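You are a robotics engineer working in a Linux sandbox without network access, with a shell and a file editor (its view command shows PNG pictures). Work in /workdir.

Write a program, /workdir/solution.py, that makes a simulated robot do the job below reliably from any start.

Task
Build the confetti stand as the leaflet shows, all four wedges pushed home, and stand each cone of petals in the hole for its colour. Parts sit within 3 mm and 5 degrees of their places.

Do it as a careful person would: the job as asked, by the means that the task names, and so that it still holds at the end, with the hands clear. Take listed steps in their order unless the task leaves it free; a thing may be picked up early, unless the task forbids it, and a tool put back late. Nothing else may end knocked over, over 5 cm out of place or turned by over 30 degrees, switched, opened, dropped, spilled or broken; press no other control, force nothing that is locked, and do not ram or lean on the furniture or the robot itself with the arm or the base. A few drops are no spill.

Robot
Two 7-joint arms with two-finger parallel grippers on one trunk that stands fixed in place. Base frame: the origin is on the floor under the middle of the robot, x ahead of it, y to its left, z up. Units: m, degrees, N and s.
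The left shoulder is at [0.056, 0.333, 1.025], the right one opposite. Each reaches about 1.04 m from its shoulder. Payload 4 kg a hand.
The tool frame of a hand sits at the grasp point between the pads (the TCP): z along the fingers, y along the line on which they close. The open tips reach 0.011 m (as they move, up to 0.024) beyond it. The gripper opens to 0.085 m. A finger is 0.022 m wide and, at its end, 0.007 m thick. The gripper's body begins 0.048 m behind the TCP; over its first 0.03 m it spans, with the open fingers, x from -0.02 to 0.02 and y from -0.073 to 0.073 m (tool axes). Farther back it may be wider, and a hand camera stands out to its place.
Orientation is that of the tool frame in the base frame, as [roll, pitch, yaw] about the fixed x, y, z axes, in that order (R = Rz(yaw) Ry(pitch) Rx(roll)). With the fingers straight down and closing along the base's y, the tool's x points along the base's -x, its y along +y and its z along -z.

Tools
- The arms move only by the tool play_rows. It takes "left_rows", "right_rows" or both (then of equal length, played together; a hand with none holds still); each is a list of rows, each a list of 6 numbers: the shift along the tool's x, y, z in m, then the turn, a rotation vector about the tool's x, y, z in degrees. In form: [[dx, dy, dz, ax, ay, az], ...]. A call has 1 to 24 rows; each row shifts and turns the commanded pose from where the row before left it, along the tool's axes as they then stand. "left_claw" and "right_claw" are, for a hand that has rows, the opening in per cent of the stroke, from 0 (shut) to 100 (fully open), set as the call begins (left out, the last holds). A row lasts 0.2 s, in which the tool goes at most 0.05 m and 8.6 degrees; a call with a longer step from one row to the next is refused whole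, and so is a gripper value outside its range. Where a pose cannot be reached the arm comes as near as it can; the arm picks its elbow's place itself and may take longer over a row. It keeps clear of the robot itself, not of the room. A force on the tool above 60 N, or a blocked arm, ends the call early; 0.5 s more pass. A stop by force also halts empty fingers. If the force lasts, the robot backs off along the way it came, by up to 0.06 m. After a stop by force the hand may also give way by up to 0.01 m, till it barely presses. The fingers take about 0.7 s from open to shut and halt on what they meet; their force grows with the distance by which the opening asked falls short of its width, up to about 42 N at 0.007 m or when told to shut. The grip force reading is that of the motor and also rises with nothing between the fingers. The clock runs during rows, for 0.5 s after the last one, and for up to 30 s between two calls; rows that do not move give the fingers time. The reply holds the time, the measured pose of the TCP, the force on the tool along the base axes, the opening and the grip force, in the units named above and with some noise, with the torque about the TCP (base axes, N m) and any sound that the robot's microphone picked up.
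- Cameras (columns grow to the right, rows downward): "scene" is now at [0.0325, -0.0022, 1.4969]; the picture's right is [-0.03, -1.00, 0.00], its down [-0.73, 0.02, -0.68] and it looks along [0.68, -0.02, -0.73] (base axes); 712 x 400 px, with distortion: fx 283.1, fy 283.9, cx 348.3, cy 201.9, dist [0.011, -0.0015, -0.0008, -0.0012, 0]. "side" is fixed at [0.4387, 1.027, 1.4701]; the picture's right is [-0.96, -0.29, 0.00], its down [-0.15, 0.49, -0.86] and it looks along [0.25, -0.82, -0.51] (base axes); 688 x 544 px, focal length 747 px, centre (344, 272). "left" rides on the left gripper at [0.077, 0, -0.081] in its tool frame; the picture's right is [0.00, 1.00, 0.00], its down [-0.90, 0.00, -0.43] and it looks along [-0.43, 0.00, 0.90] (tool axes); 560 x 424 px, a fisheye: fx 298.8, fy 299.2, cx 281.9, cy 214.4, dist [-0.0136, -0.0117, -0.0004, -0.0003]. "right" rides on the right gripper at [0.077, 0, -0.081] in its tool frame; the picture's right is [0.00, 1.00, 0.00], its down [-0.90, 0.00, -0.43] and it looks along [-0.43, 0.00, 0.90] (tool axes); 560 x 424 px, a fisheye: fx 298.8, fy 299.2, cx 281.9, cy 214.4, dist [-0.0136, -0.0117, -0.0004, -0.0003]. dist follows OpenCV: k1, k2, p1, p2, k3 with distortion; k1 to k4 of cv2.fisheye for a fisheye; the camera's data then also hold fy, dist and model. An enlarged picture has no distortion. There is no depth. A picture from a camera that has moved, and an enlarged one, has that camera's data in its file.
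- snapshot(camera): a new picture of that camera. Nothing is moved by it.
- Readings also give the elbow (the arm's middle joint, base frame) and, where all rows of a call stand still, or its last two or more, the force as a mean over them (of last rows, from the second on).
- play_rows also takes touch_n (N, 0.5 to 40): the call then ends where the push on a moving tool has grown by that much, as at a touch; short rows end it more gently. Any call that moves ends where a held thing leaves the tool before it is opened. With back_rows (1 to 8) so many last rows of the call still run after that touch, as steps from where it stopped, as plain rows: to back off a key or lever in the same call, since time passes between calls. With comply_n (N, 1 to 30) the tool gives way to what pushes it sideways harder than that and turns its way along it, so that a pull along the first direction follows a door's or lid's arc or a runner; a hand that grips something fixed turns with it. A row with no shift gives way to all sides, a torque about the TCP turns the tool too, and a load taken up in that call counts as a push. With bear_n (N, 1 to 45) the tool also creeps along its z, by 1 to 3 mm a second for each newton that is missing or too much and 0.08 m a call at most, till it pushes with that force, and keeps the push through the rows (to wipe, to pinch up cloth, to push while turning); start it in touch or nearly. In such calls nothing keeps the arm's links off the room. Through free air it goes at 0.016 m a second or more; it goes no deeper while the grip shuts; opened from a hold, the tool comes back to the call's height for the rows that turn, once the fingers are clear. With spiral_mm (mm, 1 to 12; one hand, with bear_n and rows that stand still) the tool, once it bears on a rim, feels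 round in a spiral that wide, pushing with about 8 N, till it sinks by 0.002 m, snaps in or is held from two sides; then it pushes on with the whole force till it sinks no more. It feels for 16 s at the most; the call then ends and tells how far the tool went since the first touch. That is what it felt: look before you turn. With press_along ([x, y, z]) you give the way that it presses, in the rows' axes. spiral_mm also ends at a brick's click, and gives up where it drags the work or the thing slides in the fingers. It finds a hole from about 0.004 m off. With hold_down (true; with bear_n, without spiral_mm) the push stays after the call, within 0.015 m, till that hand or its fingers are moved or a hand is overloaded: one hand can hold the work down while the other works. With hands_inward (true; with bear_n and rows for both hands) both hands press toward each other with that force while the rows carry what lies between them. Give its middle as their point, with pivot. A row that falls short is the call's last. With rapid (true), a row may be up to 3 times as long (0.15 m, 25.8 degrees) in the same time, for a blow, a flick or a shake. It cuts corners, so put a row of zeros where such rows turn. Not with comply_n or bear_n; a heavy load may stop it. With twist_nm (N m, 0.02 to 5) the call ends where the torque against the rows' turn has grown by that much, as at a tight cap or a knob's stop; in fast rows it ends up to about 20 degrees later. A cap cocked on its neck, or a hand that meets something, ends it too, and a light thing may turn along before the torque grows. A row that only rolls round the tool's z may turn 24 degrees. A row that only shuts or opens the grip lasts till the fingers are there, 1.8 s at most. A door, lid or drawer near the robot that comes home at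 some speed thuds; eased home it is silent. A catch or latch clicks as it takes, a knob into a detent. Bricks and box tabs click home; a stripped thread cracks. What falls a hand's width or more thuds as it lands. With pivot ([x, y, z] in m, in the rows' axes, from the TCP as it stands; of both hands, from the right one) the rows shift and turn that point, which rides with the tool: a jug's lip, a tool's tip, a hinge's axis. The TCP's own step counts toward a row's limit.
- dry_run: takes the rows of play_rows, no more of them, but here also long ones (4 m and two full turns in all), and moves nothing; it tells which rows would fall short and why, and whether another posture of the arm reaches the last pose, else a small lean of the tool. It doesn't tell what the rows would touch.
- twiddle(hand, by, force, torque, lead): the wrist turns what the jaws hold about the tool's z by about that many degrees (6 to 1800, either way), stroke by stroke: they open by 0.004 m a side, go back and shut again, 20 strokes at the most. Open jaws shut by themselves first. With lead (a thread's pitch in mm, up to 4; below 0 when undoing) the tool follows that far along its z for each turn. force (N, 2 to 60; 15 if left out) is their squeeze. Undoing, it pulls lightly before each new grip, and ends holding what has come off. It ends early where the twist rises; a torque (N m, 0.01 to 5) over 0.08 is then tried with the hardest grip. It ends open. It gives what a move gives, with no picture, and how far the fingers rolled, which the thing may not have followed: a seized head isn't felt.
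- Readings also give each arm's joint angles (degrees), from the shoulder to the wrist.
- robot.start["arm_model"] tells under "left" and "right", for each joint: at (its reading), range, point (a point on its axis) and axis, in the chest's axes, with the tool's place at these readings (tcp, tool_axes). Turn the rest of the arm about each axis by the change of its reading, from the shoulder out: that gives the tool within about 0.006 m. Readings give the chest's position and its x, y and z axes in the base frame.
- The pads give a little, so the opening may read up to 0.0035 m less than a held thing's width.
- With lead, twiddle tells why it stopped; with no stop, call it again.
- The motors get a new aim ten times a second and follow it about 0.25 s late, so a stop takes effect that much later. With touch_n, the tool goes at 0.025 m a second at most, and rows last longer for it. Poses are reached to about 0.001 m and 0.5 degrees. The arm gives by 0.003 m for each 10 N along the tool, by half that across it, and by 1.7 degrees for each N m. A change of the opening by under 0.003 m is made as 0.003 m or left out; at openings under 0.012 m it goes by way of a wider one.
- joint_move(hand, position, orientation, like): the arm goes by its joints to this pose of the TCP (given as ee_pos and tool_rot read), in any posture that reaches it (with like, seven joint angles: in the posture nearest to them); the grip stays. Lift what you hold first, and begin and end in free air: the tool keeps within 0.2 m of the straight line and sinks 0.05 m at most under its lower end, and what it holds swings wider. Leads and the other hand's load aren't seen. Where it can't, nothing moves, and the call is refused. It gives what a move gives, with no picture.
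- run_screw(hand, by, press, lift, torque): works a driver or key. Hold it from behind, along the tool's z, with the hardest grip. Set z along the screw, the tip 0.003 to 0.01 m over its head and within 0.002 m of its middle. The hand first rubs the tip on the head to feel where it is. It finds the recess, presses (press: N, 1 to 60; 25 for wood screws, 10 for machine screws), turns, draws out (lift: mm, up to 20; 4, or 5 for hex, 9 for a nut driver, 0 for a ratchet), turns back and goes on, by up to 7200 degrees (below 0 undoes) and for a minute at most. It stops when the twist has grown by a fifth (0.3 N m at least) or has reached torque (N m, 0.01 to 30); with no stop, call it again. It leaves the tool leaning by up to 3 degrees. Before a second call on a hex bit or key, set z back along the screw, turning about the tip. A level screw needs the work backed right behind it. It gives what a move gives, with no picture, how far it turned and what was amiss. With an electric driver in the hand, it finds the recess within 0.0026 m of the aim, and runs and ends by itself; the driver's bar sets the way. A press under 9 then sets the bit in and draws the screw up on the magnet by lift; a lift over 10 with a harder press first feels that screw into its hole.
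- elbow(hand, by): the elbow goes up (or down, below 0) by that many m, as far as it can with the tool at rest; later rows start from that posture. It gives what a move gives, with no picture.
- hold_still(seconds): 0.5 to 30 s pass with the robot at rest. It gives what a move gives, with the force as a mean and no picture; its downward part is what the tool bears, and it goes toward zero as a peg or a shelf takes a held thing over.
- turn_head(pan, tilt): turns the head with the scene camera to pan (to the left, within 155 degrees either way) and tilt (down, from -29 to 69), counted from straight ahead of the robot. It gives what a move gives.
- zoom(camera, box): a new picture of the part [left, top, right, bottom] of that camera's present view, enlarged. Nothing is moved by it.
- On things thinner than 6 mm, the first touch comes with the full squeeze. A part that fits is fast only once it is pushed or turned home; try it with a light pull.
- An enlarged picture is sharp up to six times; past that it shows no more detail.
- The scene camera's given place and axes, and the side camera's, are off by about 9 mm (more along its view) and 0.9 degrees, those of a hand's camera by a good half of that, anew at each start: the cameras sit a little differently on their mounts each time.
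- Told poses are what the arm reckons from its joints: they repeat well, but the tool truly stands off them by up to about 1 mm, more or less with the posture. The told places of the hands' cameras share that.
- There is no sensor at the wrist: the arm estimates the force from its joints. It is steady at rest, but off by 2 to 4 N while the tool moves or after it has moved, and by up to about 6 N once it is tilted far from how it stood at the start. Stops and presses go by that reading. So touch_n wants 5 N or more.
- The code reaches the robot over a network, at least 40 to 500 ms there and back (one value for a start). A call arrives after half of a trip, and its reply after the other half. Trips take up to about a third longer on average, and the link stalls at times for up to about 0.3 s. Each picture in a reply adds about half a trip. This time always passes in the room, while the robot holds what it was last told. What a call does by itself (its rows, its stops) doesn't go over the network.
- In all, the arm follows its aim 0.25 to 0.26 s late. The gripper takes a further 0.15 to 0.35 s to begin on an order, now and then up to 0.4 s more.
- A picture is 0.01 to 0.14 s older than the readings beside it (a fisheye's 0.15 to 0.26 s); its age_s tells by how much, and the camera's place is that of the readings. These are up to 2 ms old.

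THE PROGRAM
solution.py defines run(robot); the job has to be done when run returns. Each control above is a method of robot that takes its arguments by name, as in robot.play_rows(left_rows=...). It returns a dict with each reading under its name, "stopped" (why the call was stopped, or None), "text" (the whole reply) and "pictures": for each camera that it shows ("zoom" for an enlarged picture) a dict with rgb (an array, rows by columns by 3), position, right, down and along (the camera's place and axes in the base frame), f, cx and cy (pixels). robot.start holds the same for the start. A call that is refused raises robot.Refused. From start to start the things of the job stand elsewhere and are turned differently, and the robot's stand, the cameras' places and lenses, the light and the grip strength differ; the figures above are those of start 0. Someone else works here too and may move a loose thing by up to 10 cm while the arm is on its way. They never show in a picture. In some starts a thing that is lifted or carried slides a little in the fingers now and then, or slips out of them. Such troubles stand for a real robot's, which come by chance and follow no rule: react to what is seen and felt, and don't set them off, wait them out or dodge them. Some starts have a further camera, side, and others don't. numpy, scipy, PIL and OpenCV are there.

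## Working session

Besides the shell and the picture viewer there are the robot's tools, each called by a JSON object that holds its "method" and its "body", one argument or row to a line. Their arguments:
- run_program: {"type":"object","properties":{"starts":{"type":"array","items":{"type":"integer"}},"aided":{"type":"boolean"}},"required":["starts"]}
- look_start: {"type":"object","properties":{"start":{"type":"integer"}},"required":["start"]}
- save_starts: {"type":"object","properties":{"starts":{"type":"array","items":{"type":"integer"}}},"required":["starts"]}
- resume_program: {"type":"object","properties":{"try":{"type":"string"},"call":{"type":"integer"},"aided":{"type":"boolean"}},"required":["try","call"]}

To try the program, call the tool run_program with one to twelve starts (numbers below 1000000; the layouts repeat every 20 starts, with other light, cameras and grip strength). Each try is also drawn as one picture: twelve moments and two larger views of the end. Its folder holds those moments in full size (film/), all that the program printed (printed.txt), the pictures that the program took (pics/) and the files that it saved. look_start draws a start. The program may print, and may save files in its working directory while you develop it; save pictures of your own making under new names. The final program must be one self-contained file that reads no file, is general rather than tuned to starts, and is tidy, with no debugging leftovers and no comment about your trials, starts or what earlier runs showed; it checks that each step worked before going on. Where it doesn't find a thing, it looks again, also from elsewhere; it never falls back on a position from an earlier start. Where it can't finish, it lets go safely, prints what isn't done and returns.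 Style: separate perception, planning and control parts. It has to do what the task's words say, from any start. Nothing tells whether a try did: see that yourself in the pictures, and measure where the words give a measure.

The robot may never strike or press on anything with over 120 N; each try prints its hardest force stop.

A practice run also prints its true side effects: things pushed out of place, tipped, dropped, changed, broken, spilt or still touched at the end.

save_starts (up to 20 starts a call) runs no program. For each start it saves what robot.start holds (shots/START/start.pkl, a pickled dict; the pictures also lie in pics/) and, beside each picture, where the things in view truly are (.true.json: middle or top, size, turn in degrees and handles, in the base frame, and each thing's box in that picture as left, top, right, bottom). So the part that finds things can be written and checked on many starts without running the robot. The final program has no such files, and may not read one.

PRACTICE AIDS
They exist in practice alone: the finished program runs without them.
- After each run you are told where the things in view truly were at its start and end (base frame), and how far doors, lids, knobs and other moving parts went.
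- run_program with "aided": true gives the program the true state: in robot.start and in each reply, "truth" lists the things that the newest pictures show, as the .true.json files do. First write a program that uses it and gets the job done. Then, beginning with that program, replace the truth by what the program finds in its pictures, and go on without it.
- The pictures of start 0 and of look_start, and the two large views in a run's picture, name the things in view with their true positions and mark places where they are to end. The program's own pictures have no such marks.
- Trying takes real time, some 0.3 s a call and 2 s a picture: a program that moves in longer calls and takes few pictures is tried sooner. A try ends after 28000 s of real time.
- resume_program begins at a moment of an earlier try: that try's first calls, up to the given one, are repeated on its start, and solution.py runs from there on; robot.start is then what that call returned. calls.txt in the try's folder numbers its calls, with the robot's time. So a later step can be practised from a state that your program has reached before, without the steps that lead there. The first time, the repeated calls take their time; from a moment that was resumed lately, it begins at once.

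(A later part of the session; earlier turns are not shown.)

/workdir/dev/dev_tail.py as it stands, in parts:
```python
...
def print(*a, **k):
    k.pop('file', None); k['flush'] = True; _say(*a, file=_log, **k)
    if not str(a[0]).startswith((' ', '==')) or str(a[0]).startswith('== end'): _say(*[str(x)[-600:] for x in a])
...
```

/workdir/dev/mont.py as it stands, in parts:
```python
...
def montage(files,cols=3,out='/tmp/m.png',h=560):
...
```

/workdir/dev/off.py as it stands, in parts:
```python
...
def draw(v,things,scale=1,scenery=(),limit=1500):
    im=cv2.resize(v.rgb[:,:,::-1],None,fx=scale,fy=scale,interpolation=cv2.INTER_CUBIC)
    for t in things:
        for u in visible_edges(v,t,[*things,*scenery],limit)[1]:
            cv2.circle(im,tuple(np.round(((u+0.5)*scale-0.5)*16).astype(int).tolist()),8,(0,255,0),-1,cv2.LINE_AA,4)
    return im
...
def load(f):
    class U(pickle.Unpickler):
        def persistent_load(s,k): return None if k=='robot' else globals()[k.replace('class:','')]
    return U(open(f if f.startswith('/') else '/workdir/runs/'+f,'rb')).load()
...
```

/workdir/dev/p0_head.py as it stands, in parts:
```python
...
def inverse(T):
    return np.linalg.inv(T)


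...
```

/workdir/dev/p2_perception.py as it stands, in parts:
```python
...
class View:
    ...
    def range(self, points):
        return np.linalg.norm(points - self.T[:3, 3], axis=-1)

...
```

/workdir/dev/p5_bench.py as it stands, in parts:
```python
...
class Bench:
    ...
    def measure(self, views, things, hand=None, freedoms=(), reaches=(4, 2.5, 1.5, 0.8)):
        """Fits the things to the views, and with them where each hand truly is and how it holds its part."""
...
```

```bash
cd /workdir && dev/lg 019_start1 458 490 210 | grep -v '^ *\(File\|~\|try\|self\|raise\|getattr\|_step\)'; echo; dev/lg 019_start4 445 470 210 | grep -v '^ *\(File\|~\|try\|self\|raise\|getattr\|_step\)'
```

```text
 #458 t=706 l n=21 p=[937.3 235.4 1243.3] F=[-1.9 -0.4 -1.1] gap=41.5/0.7 q=[-4 45 -36 51 76 28 -41] 
 #459 t=711 l n=20 p=[822.7 -104.9 1026.1] F=[-1.9 -0.3 -1.1] gap=41.5/0.1 q=[8 64 -61 42 51 42 1] 
 MEASURE #461 ['s', 'l'] cone:0.96/194[-2.6 -1.4 1.3 4.4 2.6 -0.2] shelf:0.66/516
 #462 t=713 l n=3 p=[824.9 -102.8 1015.6] F=[-1.9 0.2 -0.7] gap=41.5/0.8 q=[4 64 -59 52 53 30 -4] 
 #463 t=716 l n=13 p=[824.8 -103.4 926.] F=[-2.3 -0.5 0.4] gap=41.5/0.3 q=[4 68 -53 57 58 19 -10] 
 #464 t=718 l n=1 {'claw': 55.3} p=[824.8 -103.4 926.3] F=[-2.3 -0.5 0.4] gap=47.6/0.1 q=[4 68 -53 57 58 19 -10] 
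 #465 t=719 l n=6 p=[824.7 -103.8 977.4] F=[-2.6 -0.3 -0.4] gap=47.6/0.1 q=[4 66 -56 55 55 25 -7] 
 MEASURE #467 ['s', 'l'] base:0.88/74[0.5 -0.9 0. 0. 0. 0.1] side:0.92/340[0.6 -0.6 -0.2 -0.2 -0.1 0.1] shelf:0.69/425[0.5 -0.5 0.1 0. 0.1 -0.1] shelf:0.65/446[0.4 -0.9 0.3 -0.8 0.1 0.1] wedge:0.93/261[0.5 -0.2
 misplacement cone [1.17 2.88 1.47] [0.1 -0.7 -0.6 1.8 0.6 -0.4]
cone 5 from the left on the upper shelf: the cone does not sit in its place
 #468 t=724 l n=13 p=[751.8 180.9 1036.8] F=[-2.4 -0.4 -0.5] gap=47.6/0.0 q=[-15 45 -57 68 49 54 -8] 
 #469 t=728 l n=13 p=[538. 459.2 1066.7] F=[-2.2 -0.5 0.4] gap=47.6/0.0 q=[-58 26 -61 85 24 68 -4] 
 #470 t=730 l n=3 p=[538. 461.3 1069.8] F=[-1.1 -0.1 0.2] gap=47.6/0.0 q=[-58 26 -61 84 24 68 -4] 
 #471 t=733 joint l n=0 p=[540.6 459.9 1070.3] F=[-1.8 -0.5 -1.2] gap=47.6/0.1 q=[-16 16 2 86 -6 65 20] 
 MEASURE #472 ['s'] carrier:0.58/346
 MEASURE #473 ['s'] base:0.59/203[-0.6 0.4 0. 0. 0. 0.] side:0.82/215[-0.6 0.6 0.1 -0.1 -0. -0.1] side:0.86/197 rail:0.98/371[-0.6 0.3 0. -0.1 0. 0.1] shelf:0.80/307[-0.5 0.4 0.1 -0.1 -0. 0.1] shelf:0.87/340 we
 MEASURE #474 ['s'] rack:0.83/400[0.8 0.1 -0.1 -0. -0. -0.]
 MEASURE #475 ['s'] holder:0.79/400
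 MEASURE #476 ['s'] tray:0.86/217
 MEASURE #477 ['s'] leaflet:0.75/363
 #478 t=739 l n=10 {'claw': 62.4} p=[649.6 328.1 912.6] F=[-1.9 0.1 -1.4] gap=53.6/0.1 q=[-27 32 -27 112 -24 2 47] 
 MEASURE #480 ['s', 'l'] tray:0.67/246
 #481 t=741 l n=3 p=[649.8 328.3 893.2] F=[-1.5 -0.2 0.5] gap=53.6/0.1 q=[-28 35 -29 112 -24 -1 48] 
 #482 t=743 l n=9 {'touch_n': 10} p=[649.9 327.3 863.1] F=[-2.2 -1. 0.1] gap=53.6/0.0 q=[-28 39 -30 114 -22 -7 48] 
 #483 t=745 l n=1 {'claw': 48.0} p=[650.2 327.9 863.5] F=[-2.3 -0.7 -0.2] gap=41.5/2.1 q=[-28 39 -30 114 -22 -7 48] 
 #484 t=748 l n=15 p=[650.5 328. 963.] F=[-1.4 0.2 -0.9] gap=41.5/1.8 q=[-23 25 -22 108 -24 11 43] 
cone 5 from the left on the upper shelf: no free way for the left arm
 Traceback (most recent call last):
 machine.travel(arm, shift(z=0.10) @ seat() @ inverse(arm.grip), rest=2)
<run_path>.Mishap: no free way for the left arm

FAILED cone 5 from the left on the upper shelf Mishap('no free way for the left arm')
== end t=748 calls=484 real=1019 left: 10

 MEASURE #447 ['s', 's', 'l', 'l', 'r', 'r'] sign:0.62/1280[0.6 0.5 -0.6 -0. -5.5 0.] base:1.00/97 side:0.62/484[0.1 -0.7 0.2 -0.2 0. -0.1] side:0.88/444 shelf:0.75/697 wedge:0.90/183
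 misplacement sign [5.19 0.42 1.55] [0.2 0.3 -0.6 -0.2 -5.5 0.1]
 #448 t=601 l n=8 p=[868.6 -6.4 980.7] F=[-3.7 -1.9 -1.7] gap=51.5/34.4 q=[32 59 -6 63 -76 -40 -26] 
 MEASURE #454 ['s', 's', 'l', 'l', 'r', 'r'] sign:0.62/1216[0.3 -0.4 0.3 -0. -0.9 -0.1] base:1.00/96 side:0.57/412[0.3 -0.9 0.2 0.3 -0. -0.2] side:0.89/448 shelf:0.75/674[0.3 -0.1 -0.3 -0. 0. -0.] wedge:0.92/20
 misplacement sign [1.48 0.82 1.89] [-0.6 0.3 0.5 -0.5 -0.9 -0.1]
 #455 t=604 l n=4 p=[869.8 -7.3 980.6] F=[-3.3 0.8 1.9] gap=51.5/34.6 q=[32 59 -6 62 -78 -40 -24] 
 MEASURE #461 ['s', 's', 'l', 'l', 'r', 'r'] sign:0.53/1216[-0.1 -0.1 2.8 -0.1 -5.4 -0.1] base:0.99/107[0.6 -0.2 0. -0. -0. -0.1] side:0.55/428[1. -0.6 0.4 0.1 0.1 -0.2] side:0.89/450[0.6 -0.2 -0.2 -0. 0.1 -0.]
 misplacement sign [6.34 0.23 3.3] [-0.8 0.2 3. 0. -5.8 -0.1]
 #462 t=607 l n=8 p=[873.5 -6.9 977.9] F=[-4.3 -2.2 -1.] gap=51.5/34.9 q=[29 59 -12 56 -90 -39 -7] 
 MEASURE #468 ['s', 's', 'l', 'l', 'r', 'r'] sign:0.30/1028[-0.8 0.9 -4.3 -0.4 0.2 -0.2] base:0.90/105[-0.8 -0.2 0.1 0. 0. 0.1] side:0.55/415[-1.2 -0.6 0.3 0.4 -0.1 0.] side:0.87/438[-0.6 -0. 0.1 -0. -0. 0.1] s
the sign: the sign is not in the hand as it was
 Traceback (most recent call last):
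 cameras = self.lower(self.left, seat, 0.0256, [(0, -SPAN, 0), (0, SPAN, 0)], (1.3, 1.2, 2.5))
<run_path>.Mishap: the sign is not in the hand as it was

FAILED the sign Mishap('the sign is not in the hand as it was')
== end t=607 calls=468 real=911 left: 11
```

```bash
cd /workdir && dev/lg 019_start2 95 105 230; ls runs/019_start2/m01*.jpg runs/019_start4/m04[3-6]*.jpg; python3 dev/mont.py /tmp/a.png 1 330 runs/019_start2/m0100.jpg runs/019_start2/m0126.jpg 2>&1 | tail -1; cat dev/mont.py
```

```text
 MEASURE #95 ['s', 'r', 'l'] base:0.89/653 side:0.88/923[-1.7 -0.4 0.6 -0. 0. -0.2]
 misplacement side [1.75 0.78 0.59] [-1.7 -0.4 0.6 -0. 0. -0.2]
== the front rail at call 95 t=157 real=251
 #96 t=162 l n=15 p=[539.6 460.4 1071.2] F=[1.4 -0.8 0.7] gap=85.2/0.1 q=[-19 16 -1 85 -5 65 19] 
 #97 t=166 r n=19 {'claw': 28.2} p=[653.2 -401.6 840.5] F=[0.4 0.5 -2.5] gap=23.7/0.1 q=[-2 38 7 101 -13 16 10] 
 MEASURE #99 ['s', 'r'] holder:0.73/534[0.1 1.2 0. 0. -0. 0.] rail:0.92/623[-0.1 1. 0. -0. -0. 0.] sign:0.88/511[0.1 1.5 0. -0.1 0. -0.]
 #100 t=168 r n=3 p=[653.8 -401.6 820.4] F=[1.2 -0.3 -2.8] gap=23.7/0.1 q=[-2 40 6 101 -13 14 10] 
 #101 t=170 r n=10 {'touch_n': 10} p=[653.2 -400.9 787.5] F=[-0.8 -0.6 -0.7] gap=23.7/0.1 q=[-4 44 4 102 -13 9 11] 
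 #102 t=172 r n=1 {'claw': 0.0} p=[653.2 -400.9 787.5] F=[-1. -0.9 -0.9] gap=5.1/28.5 q=[-4 44 4 102 -13 10 11] 
 #103 t=174 r n=6 p=[653.9 -401.3 818.2] F=[0.5 0.7 -1.9] gap=4.8/28.5 q=[-3 40 6 101 -13 14 10] 
 #104 t=178 r n=16 p=[617.3 -222.3 981.] F=[0.8 1.2 -1.7] gap=4.8/28.5 q=[-7 29 -13 85 -13 52 50] 
 #105 t=182 r n=15 p=[700.4 -24.4 856.1] F=[1.1 0.4 -0.5] gap=4.8/28.7 q=[8 63 -23 46 -4 66 76] 
runs/019_start2/m0112.jpg
runs/019_start2/m0119.jpg
runs/019_start2/m0126.jpg
runs/019_start4/m0440.jpg
runs/019_start4/m0447.jpg
runs/019_start4/m0454.jpg
runs/019_start4/m0461.jpg
runs/019_start4/m0468.jpg
missing runs/019_start2/m0100.jpg
import sys,cv2,numpy as np
def montage(files,cols=3,out='/tmp/m.png',h=560):
    ims=[]
    for f in files:
        i=cv2.imread(f) if isinstance(f,str) else f
        if i is None: print('missing',f); continue
        if i.shape[0]!=h: i=cv2.resize(i,(int(i.shape[1]*h/i.shape[0]),h),interpolation=cv2.INTER_AREA if i.shape[0]>h else cv2.INTER_CUBIC)
        if isinstance(f,str): cv2.putText(i,f.split('/')[-1][:-4],(4,14),0,0.5,(0,255,255),1)
        ims.append(i)
    rows=[np.hstack(ims[k:k+cols]) for k in range(0,len(ims),cols)]
    W=max(r.shape[1] for r in rows)
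    cv2.imwrite(out,np.vstack([np.pad(r,((0,0),(0,W-r.shape[1]),(0,0))) for r in rows]))
if __name__=='__main__':
    montage(sys.argv[4:],int(sys.argv[2]),sys.argv[1],int(sys.argv[3]))
```

```bash
cd /workdir/dev && cat > show.py <<'EOF'
"""show.py RUN/mNNNN.pkl [view indices] : overlay after redoing the measure"""
from off import *
import io
def redo(f):
    bench, views, things, a, k = load(f)
    for v in views: v.cache = {}
    return bench, views, things, a, k
def bright(im):
    return np.clip(255 * (im / max(60., np.percentile(im, 98))) ** 0.7, 0, 255).astype(np.uint8)
if __name__ == '__main__':
    bench, views, things, a, k = redo(sys.argv[1])
    s = bench.measure(views, things, *a, **k); print({t.name: (round(float(x[0]), 2), x[1]) for t, x in s.items()})
    idx = [int(i) for i in sys.argv[2].split(',')] if len(sys.argv) > 2 else range(len(views))
    ims = []
    for i in idx:
        v = views[i]; v.rgb = bright(v.rgb); ims.append(draw(v, things, 1, bench.things, 500))
    montage(ims, int(sys.argv[3]) if len(sys.argv) > 3 else 2, '/tmp/a.png', 480)
EOF
python3 show.py 019_start2/m0126.pkl 0,1,2,3,4,5 3
```

```text
{'rail': (0.84, 1082), 'base': (0.77, 850), 'side': (0.86, 259)}
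```

View /tmp/a.png

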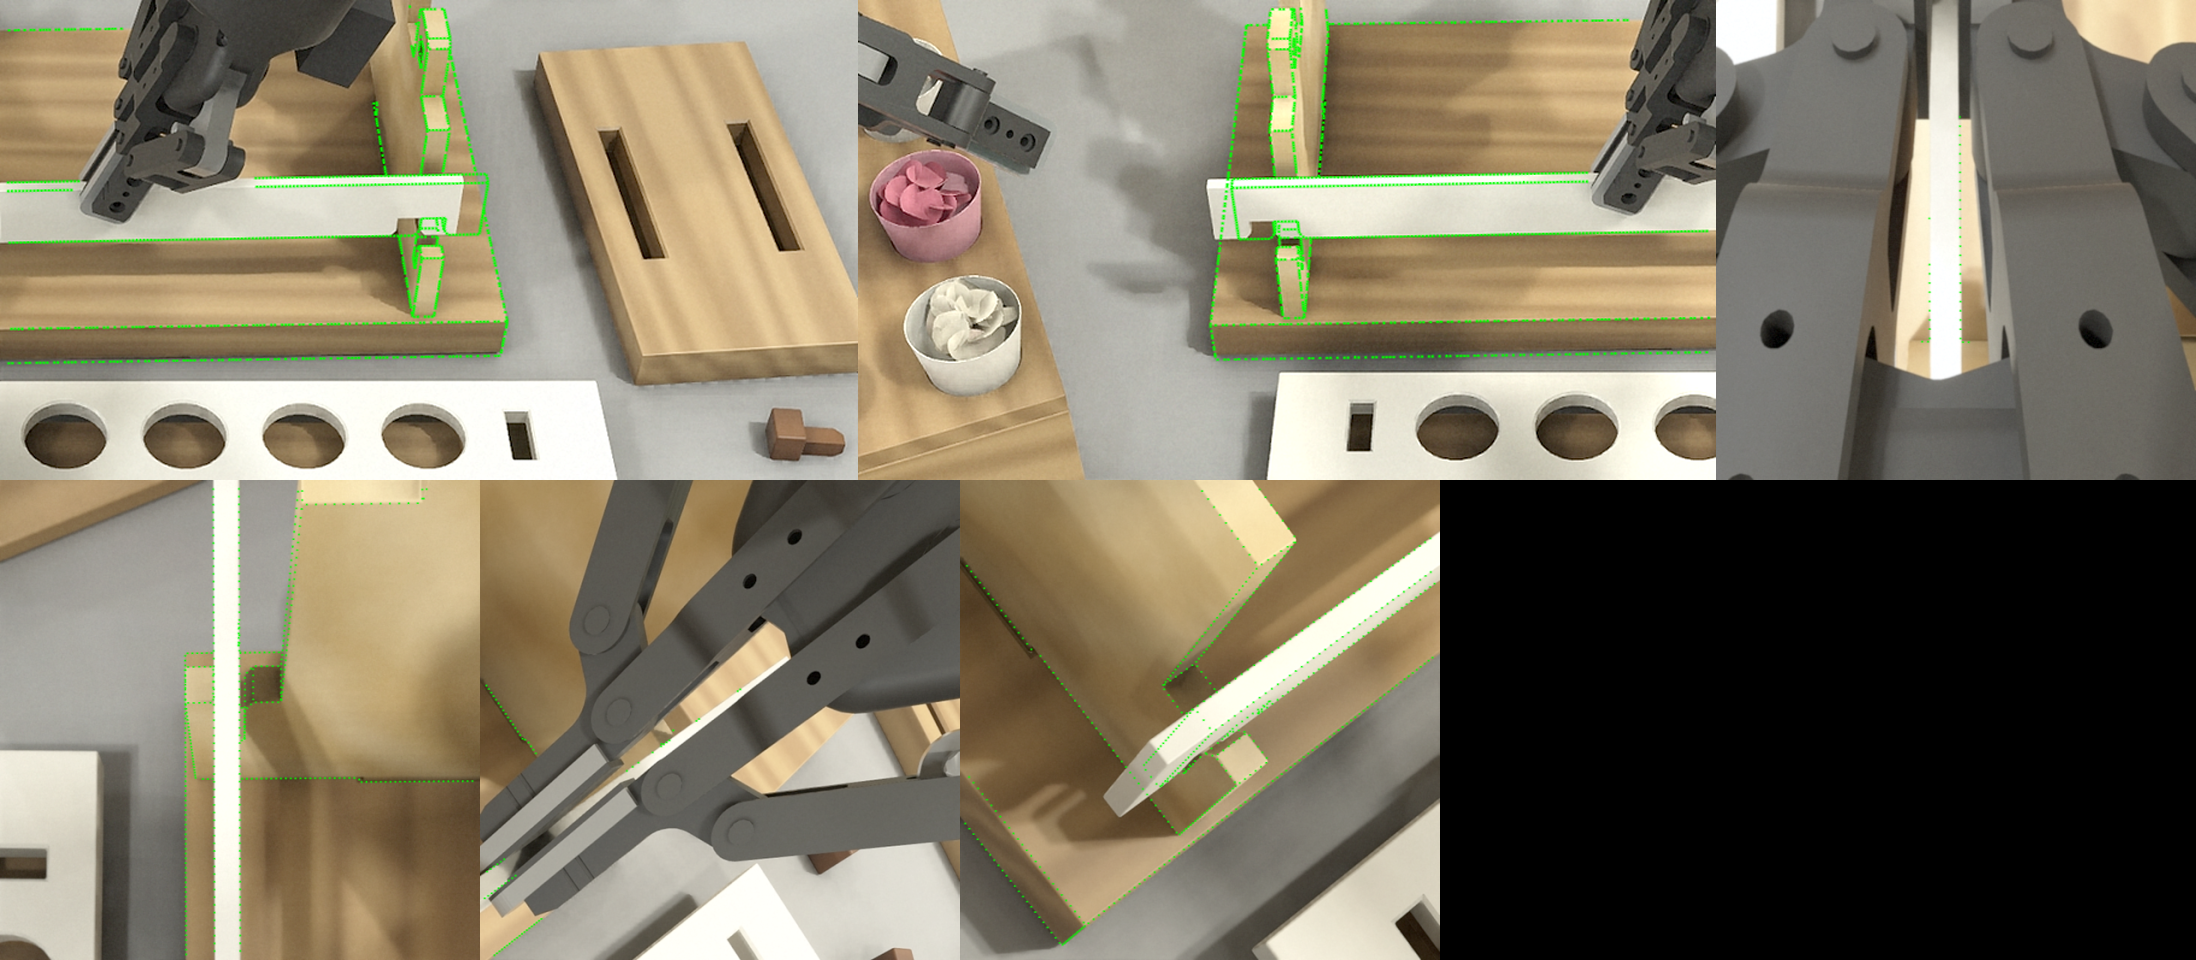

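```bash
cd /workdir/dev && python3 show.py 019_start2/m0099.pkl 0,1 2; cp /tmp/a.png /tmp/b.png; python3 show.py 019_start4/m0461.pkl 0,1,2,3,4,5 3; python3 -c "
from off import *
j=load('019_start2/ck0095.pkl'); print([ (t.name,t.middle*1000) for t in j.bench.things if t.name in('rail','sign','holder')])"; /workdir/dev/lg 019_start4 408 447 200
```

```text
{'holder': (0.73, 534), 'rail': (0.92, 623), 'sign': (0.88, 511)}
{'sign': (0.53, 1216), 'base': (0.99, 107), 'side': (0.89, 450), 'rail': (0.0, 0), 'shelf': (0.0, 0), 'wedge': (0.0, 0)}
[('holder', array([ 659.431, -428.49 ,  747.   ])), ('rail', array([ 663.002, -403.747,  761.   ])), ('sign', array([ 655.861, -453.234,  772.   ]))]
 MEASURE #408 ['s', 'l', 'r'] base:0.70/153[1.1 -0.1 0. -0. -0. -0.1] side:0.89/526 rail:1.00/362[0.8 0.4 0.1 0.2 -0. -0.] shelf:0.60/428[0.6 -0.5 -0. -0.1 0. -0.1] shelf:0.72/669[0.2 -0.4 -0.1 0.2 0.
 misplacement wedge [0.62 0.18 0.33] [-0.6 0.2 -0.1 1.2 0.1 0.2]
== the sign at call 408 t=544 real=824
 #409 t=548 l n=12 p=[537.8 459.1 1071.1] F=[-1.8 -2.3 -0.3] gap=32.4/0.0 q=[0 15 24 87 -13 66 26] 
 #410 t=552 r n=15 {'claw': 28.2} p=[648.1 -464.6 851.2] F=[0.1 -0.2 -0.9] gap=24.2/0.0 q=[-3 39 22 98 -49 29 60] 
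 MEASURE #412 ['s', 'r'] holder:0.93/611 sign:0.94/587
 #413 t=554 r n=3 p=[648.4 -463.7 831.8] F=[-0.4 -1.8 -0.2] gap=24.2/0.1 q=[-4 41 20 99 -52 27 64] 
 #414 t=556 r n=10 {'touch_n': 10} p=[649. -464.4 797.4] F=[0.3 -0.2 -0.4] gap=24.2/0.0 q=[-7 44 15 100 -56 21 68] 
 #415 t=557 r n=1 {'claw': 0.0} p=[649.2 -464. 797.6] F=[-0.6 -1.5 2.1] gap=4.7/32.8 q=[-8 44 14 100 -56 21 69] 
 #416 t=559 r n=6 p=[649.9 -464.1 827.6] F=[1.1 -0.4 -2.9] gap=4.7/32.1 q=[-4 41 19 99 -52 25 64] 
 #417 t=564 r n=23 p=[670.3 -84.5 995.2] F=[-0.8 -0.4 0.4] gap=4.7/32.0 q=[13 46 7 51 -30 80 86] 
 MEASURE #419 ['s', 'r'] sign:0.73/545[-2.5 -0. 3.8 -0.1 4.3 -0.2]
 #420 t=566 r n=2 p=[669.6 -84.7 992.7] F=[0.1 0.4 0.1] gap=4.7/32.8 q=[14 44 8 57 -31 73 90] 
 #421 t=570 l n=14 {'claw': 74.1} p=[587.5 140.5 1109.1] F=[-3. 0.4 -0.4] gap=63.2/0.0 q=[10 7 -18 123 -47 -20 -30] 
 #422 t=574 l n=13 {'claw': 74.1} p=[607.7 9.8 969.7] F=[-4.8 0.7 1.8] gap=63.2/0.1 q=[48 47 -7 116 -55 -76 -73] 
 MEASURE #425 ['s', 'l', 'r'] sign:0.85/957[1.7 0.9 -0.6 0.1 0.3 0.]
 #426 t=575 l n=3 p=[631.8 9.9 967.2] F=[-4.7 -1.2 -0.5] gap=63.2/0.0 q=[46 48 -6 112 -54 -73 -70] 
 #427 t=578 l n=9 {'touch_n': 10} p=[661.5 10.4 968.3] F=[-5.1 -1.6 -1.5] gap=63.2/0.1 q=[44 49 -5 108 -52 -70 -69] 
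 #428 t=579 l n=1 {'claw': 0.0} p=[661.3 10.3 968.4] F=[-6.1 -1.1 -1.] gap=51.5/34.8 q=[44 49 -5 109 -52 -69 -69] 
 #429 t=580 r n=1 {'claw': 28.2} p=[669.8 -84.9 992.4] F=[-0.6 0.2 0.1] gap=24.2/0.0 q=[14 44 8 57 -31 73 90] 
 #430 t=582 r n=7 p=[670.5 -84.8 1047.8] F=[0.5 0.5 -1.4] gap=24.2/0.0 q=[14 43 8 49 -30 82 86] 
 #431 t=586 r n=14 p=[538.5 -460.7 1069.8] F=[0. 1.2 -0.2] gap=24.2/0.1 q=[9 17 38 87 -18 67 32] 
 #432 t=588 joint r n=0 p=[539.8 -460.1 1070.5] F=[1.6 -1.7 -3.1] gap=24.2/0.0 q=[-16 15 3 86 -6 65 20] 
 #433 t=591 l n=13 p=[866.6 -5.3 985.8] F=[-5.6 -1.2 -1.4] gap=51.5/35.0 q=[35 61 -2 67 -60 -47 -46] 
 #434 t=594 r n=13 p=[816.5 -300.8 995.8] F=[1.4 -0.4 -0.9] gap=24.2/0.0 q=[-26 72 -24 32 -48 80 58] 
 MEASURE #440 ['s', 's', 'l', 'l', 'r', 'r'] sign:0.98/1249[2.2 -0.9 -3. 0.1 -5.4 -0.1] base:0.98/97[-1.3 -0.5 0. 0. 0. 0.] side:0.86/603[-0. -0.6 -0. -0.1 -0.1 -0.1] side:0.88/471[-1. -0.4 0.3 0. 0. 
 misplacement sign [2.76 0.34 8.11] [2.1 0.3 7.1 0.3 -5.1 0.1]
 #441 t=598 l n=7 p=[866.5 -6.1 979.3] F=[-3.3 -2.8 0.3] gap=51.5/34.5 q=[34 60 -3 66 -66 -43 -38] 
 MEASURE #447 ['s', 's', 'l', 'l', 'r', 'r'] sign:0.62/1280[0.6 0.5 -0.6 -0. -5.5 0.] base:1.00/97 side:0.62/484[0.1 -0.7 0.2 -0.2 0. -0.1] side:0.88/444 shelf:0.75/697 wedge:0.90/183
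 misplacement sign [5.19 0.42 1.55] [0.2 0.3 -0.6 -0.2 -5.5 0.1]
```

View /tmp/a.png

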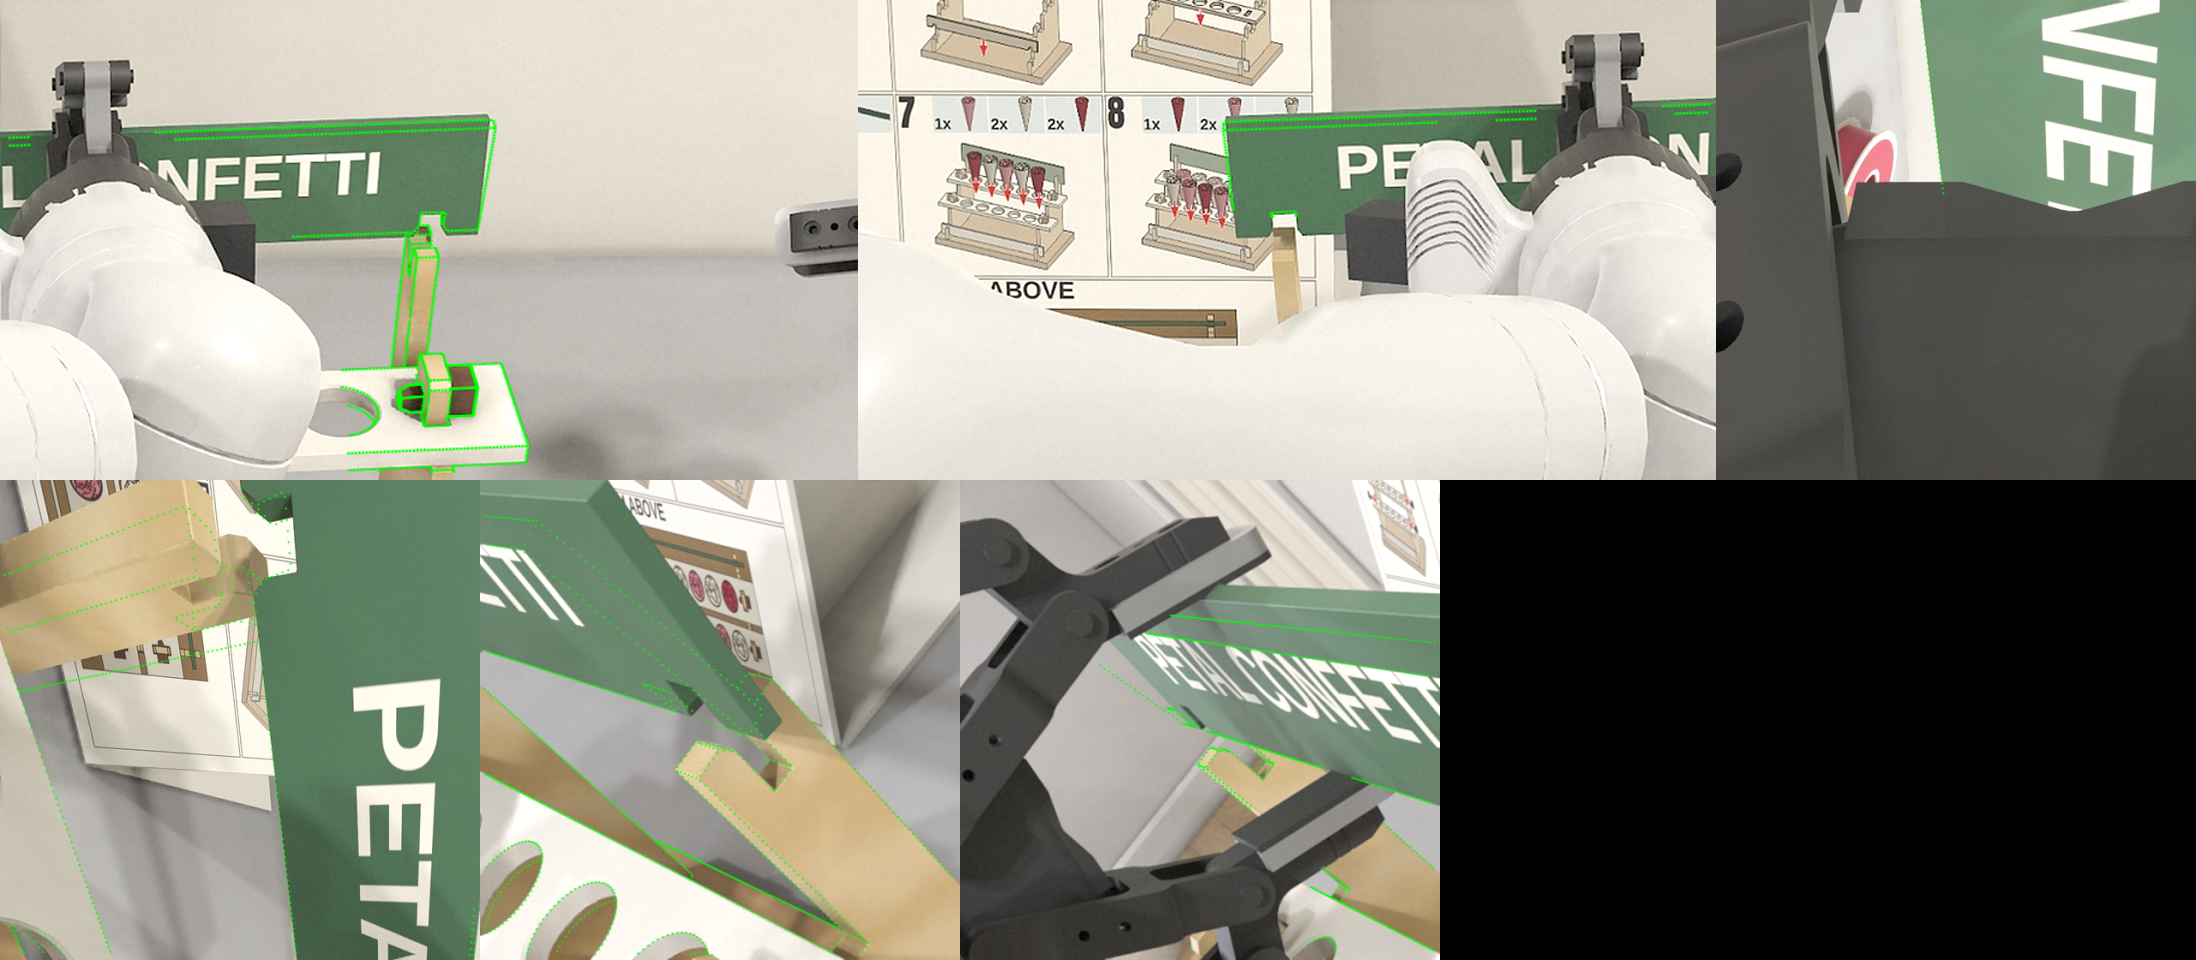

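View /tmp/b.png

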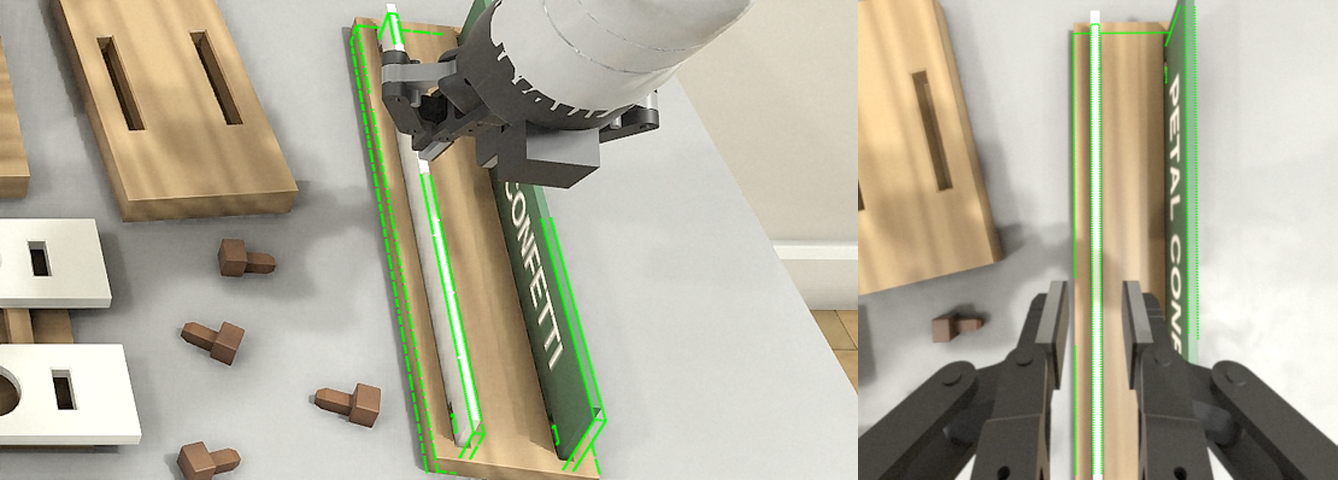

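```bash
cd /workdir/dev && cat > /tmp/s.py <<'EOF'
import sys; sys.path.insert(0,'/workdir/dev')
from show import *
ims=[]
for n in (440,447):
    bench, views, things, a, k = redo(f'019_start4/m0{n}.pkl')
    arm=bench.machine.left
    print(n,'told',six(arm.told),'pitch',np.degrees(np.arcsin(arm.told[2,2])).round(1), 'sign before',six(things[0].T))
    print(' cam rel', six(inverse(arm.told)@views[3].told))
    s=bench.measure(views,things,*a,**k); print(' after',six(things[0].T), six(arm.offset))
    for i in (3,4,5):
        v=views[i]; v.rgb=bright(v.rgb); ims.append(draw(v,things,1,bench.things,500))
montage(ims,3,'/tmp/a.png',480)
EOF
python3 /tmp/s.py; grep -h age_s /workdir/runs/019_start4/pics/44[4-7]*.json | cut -c1-400 | head -3; grep '#44[1-8]' /workdir/runs/019_start4/log.txt | grep -o 'off[lr]\[[^]]*\]'
```

```text
440 told [866.3   -5.6  985.6   73.72  78.58  68.04] pitch -8.6 sign before [876.96 -14.71 961.88   0.19   0.32   3.88]
 cam rel [ 77.87  -0.97 -81.04 -20.02 -20.05  88.32]
 after [879.19 -15.43 958.91   0.44  -5.06   3.81] [ 2.73 -2.01  0.69 -0.01 -0.08  0.03]
447 told [866.5   -6.1  979.3   76.91  82.47  64.9 ] pitch -13.6 sign before [876.89 -16.31 951.83  -0.14  -0.08   3.83]
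 cam rel [ 77.71  -1.   -81.11 -20.03 -20.02  88.32]
 after [877.47 -15.8  951.25   0.02  -5.55   3.85] [ 2.29 -1.27  0.62 -0.02 -0.04  0.03]
offl[ 1.6 -0.5  1.2]
offr[-0.2 -0.  -0.2]grep: /workdir/runs/019_start4/pics/44[4-7]*.json: No such file or directory
```

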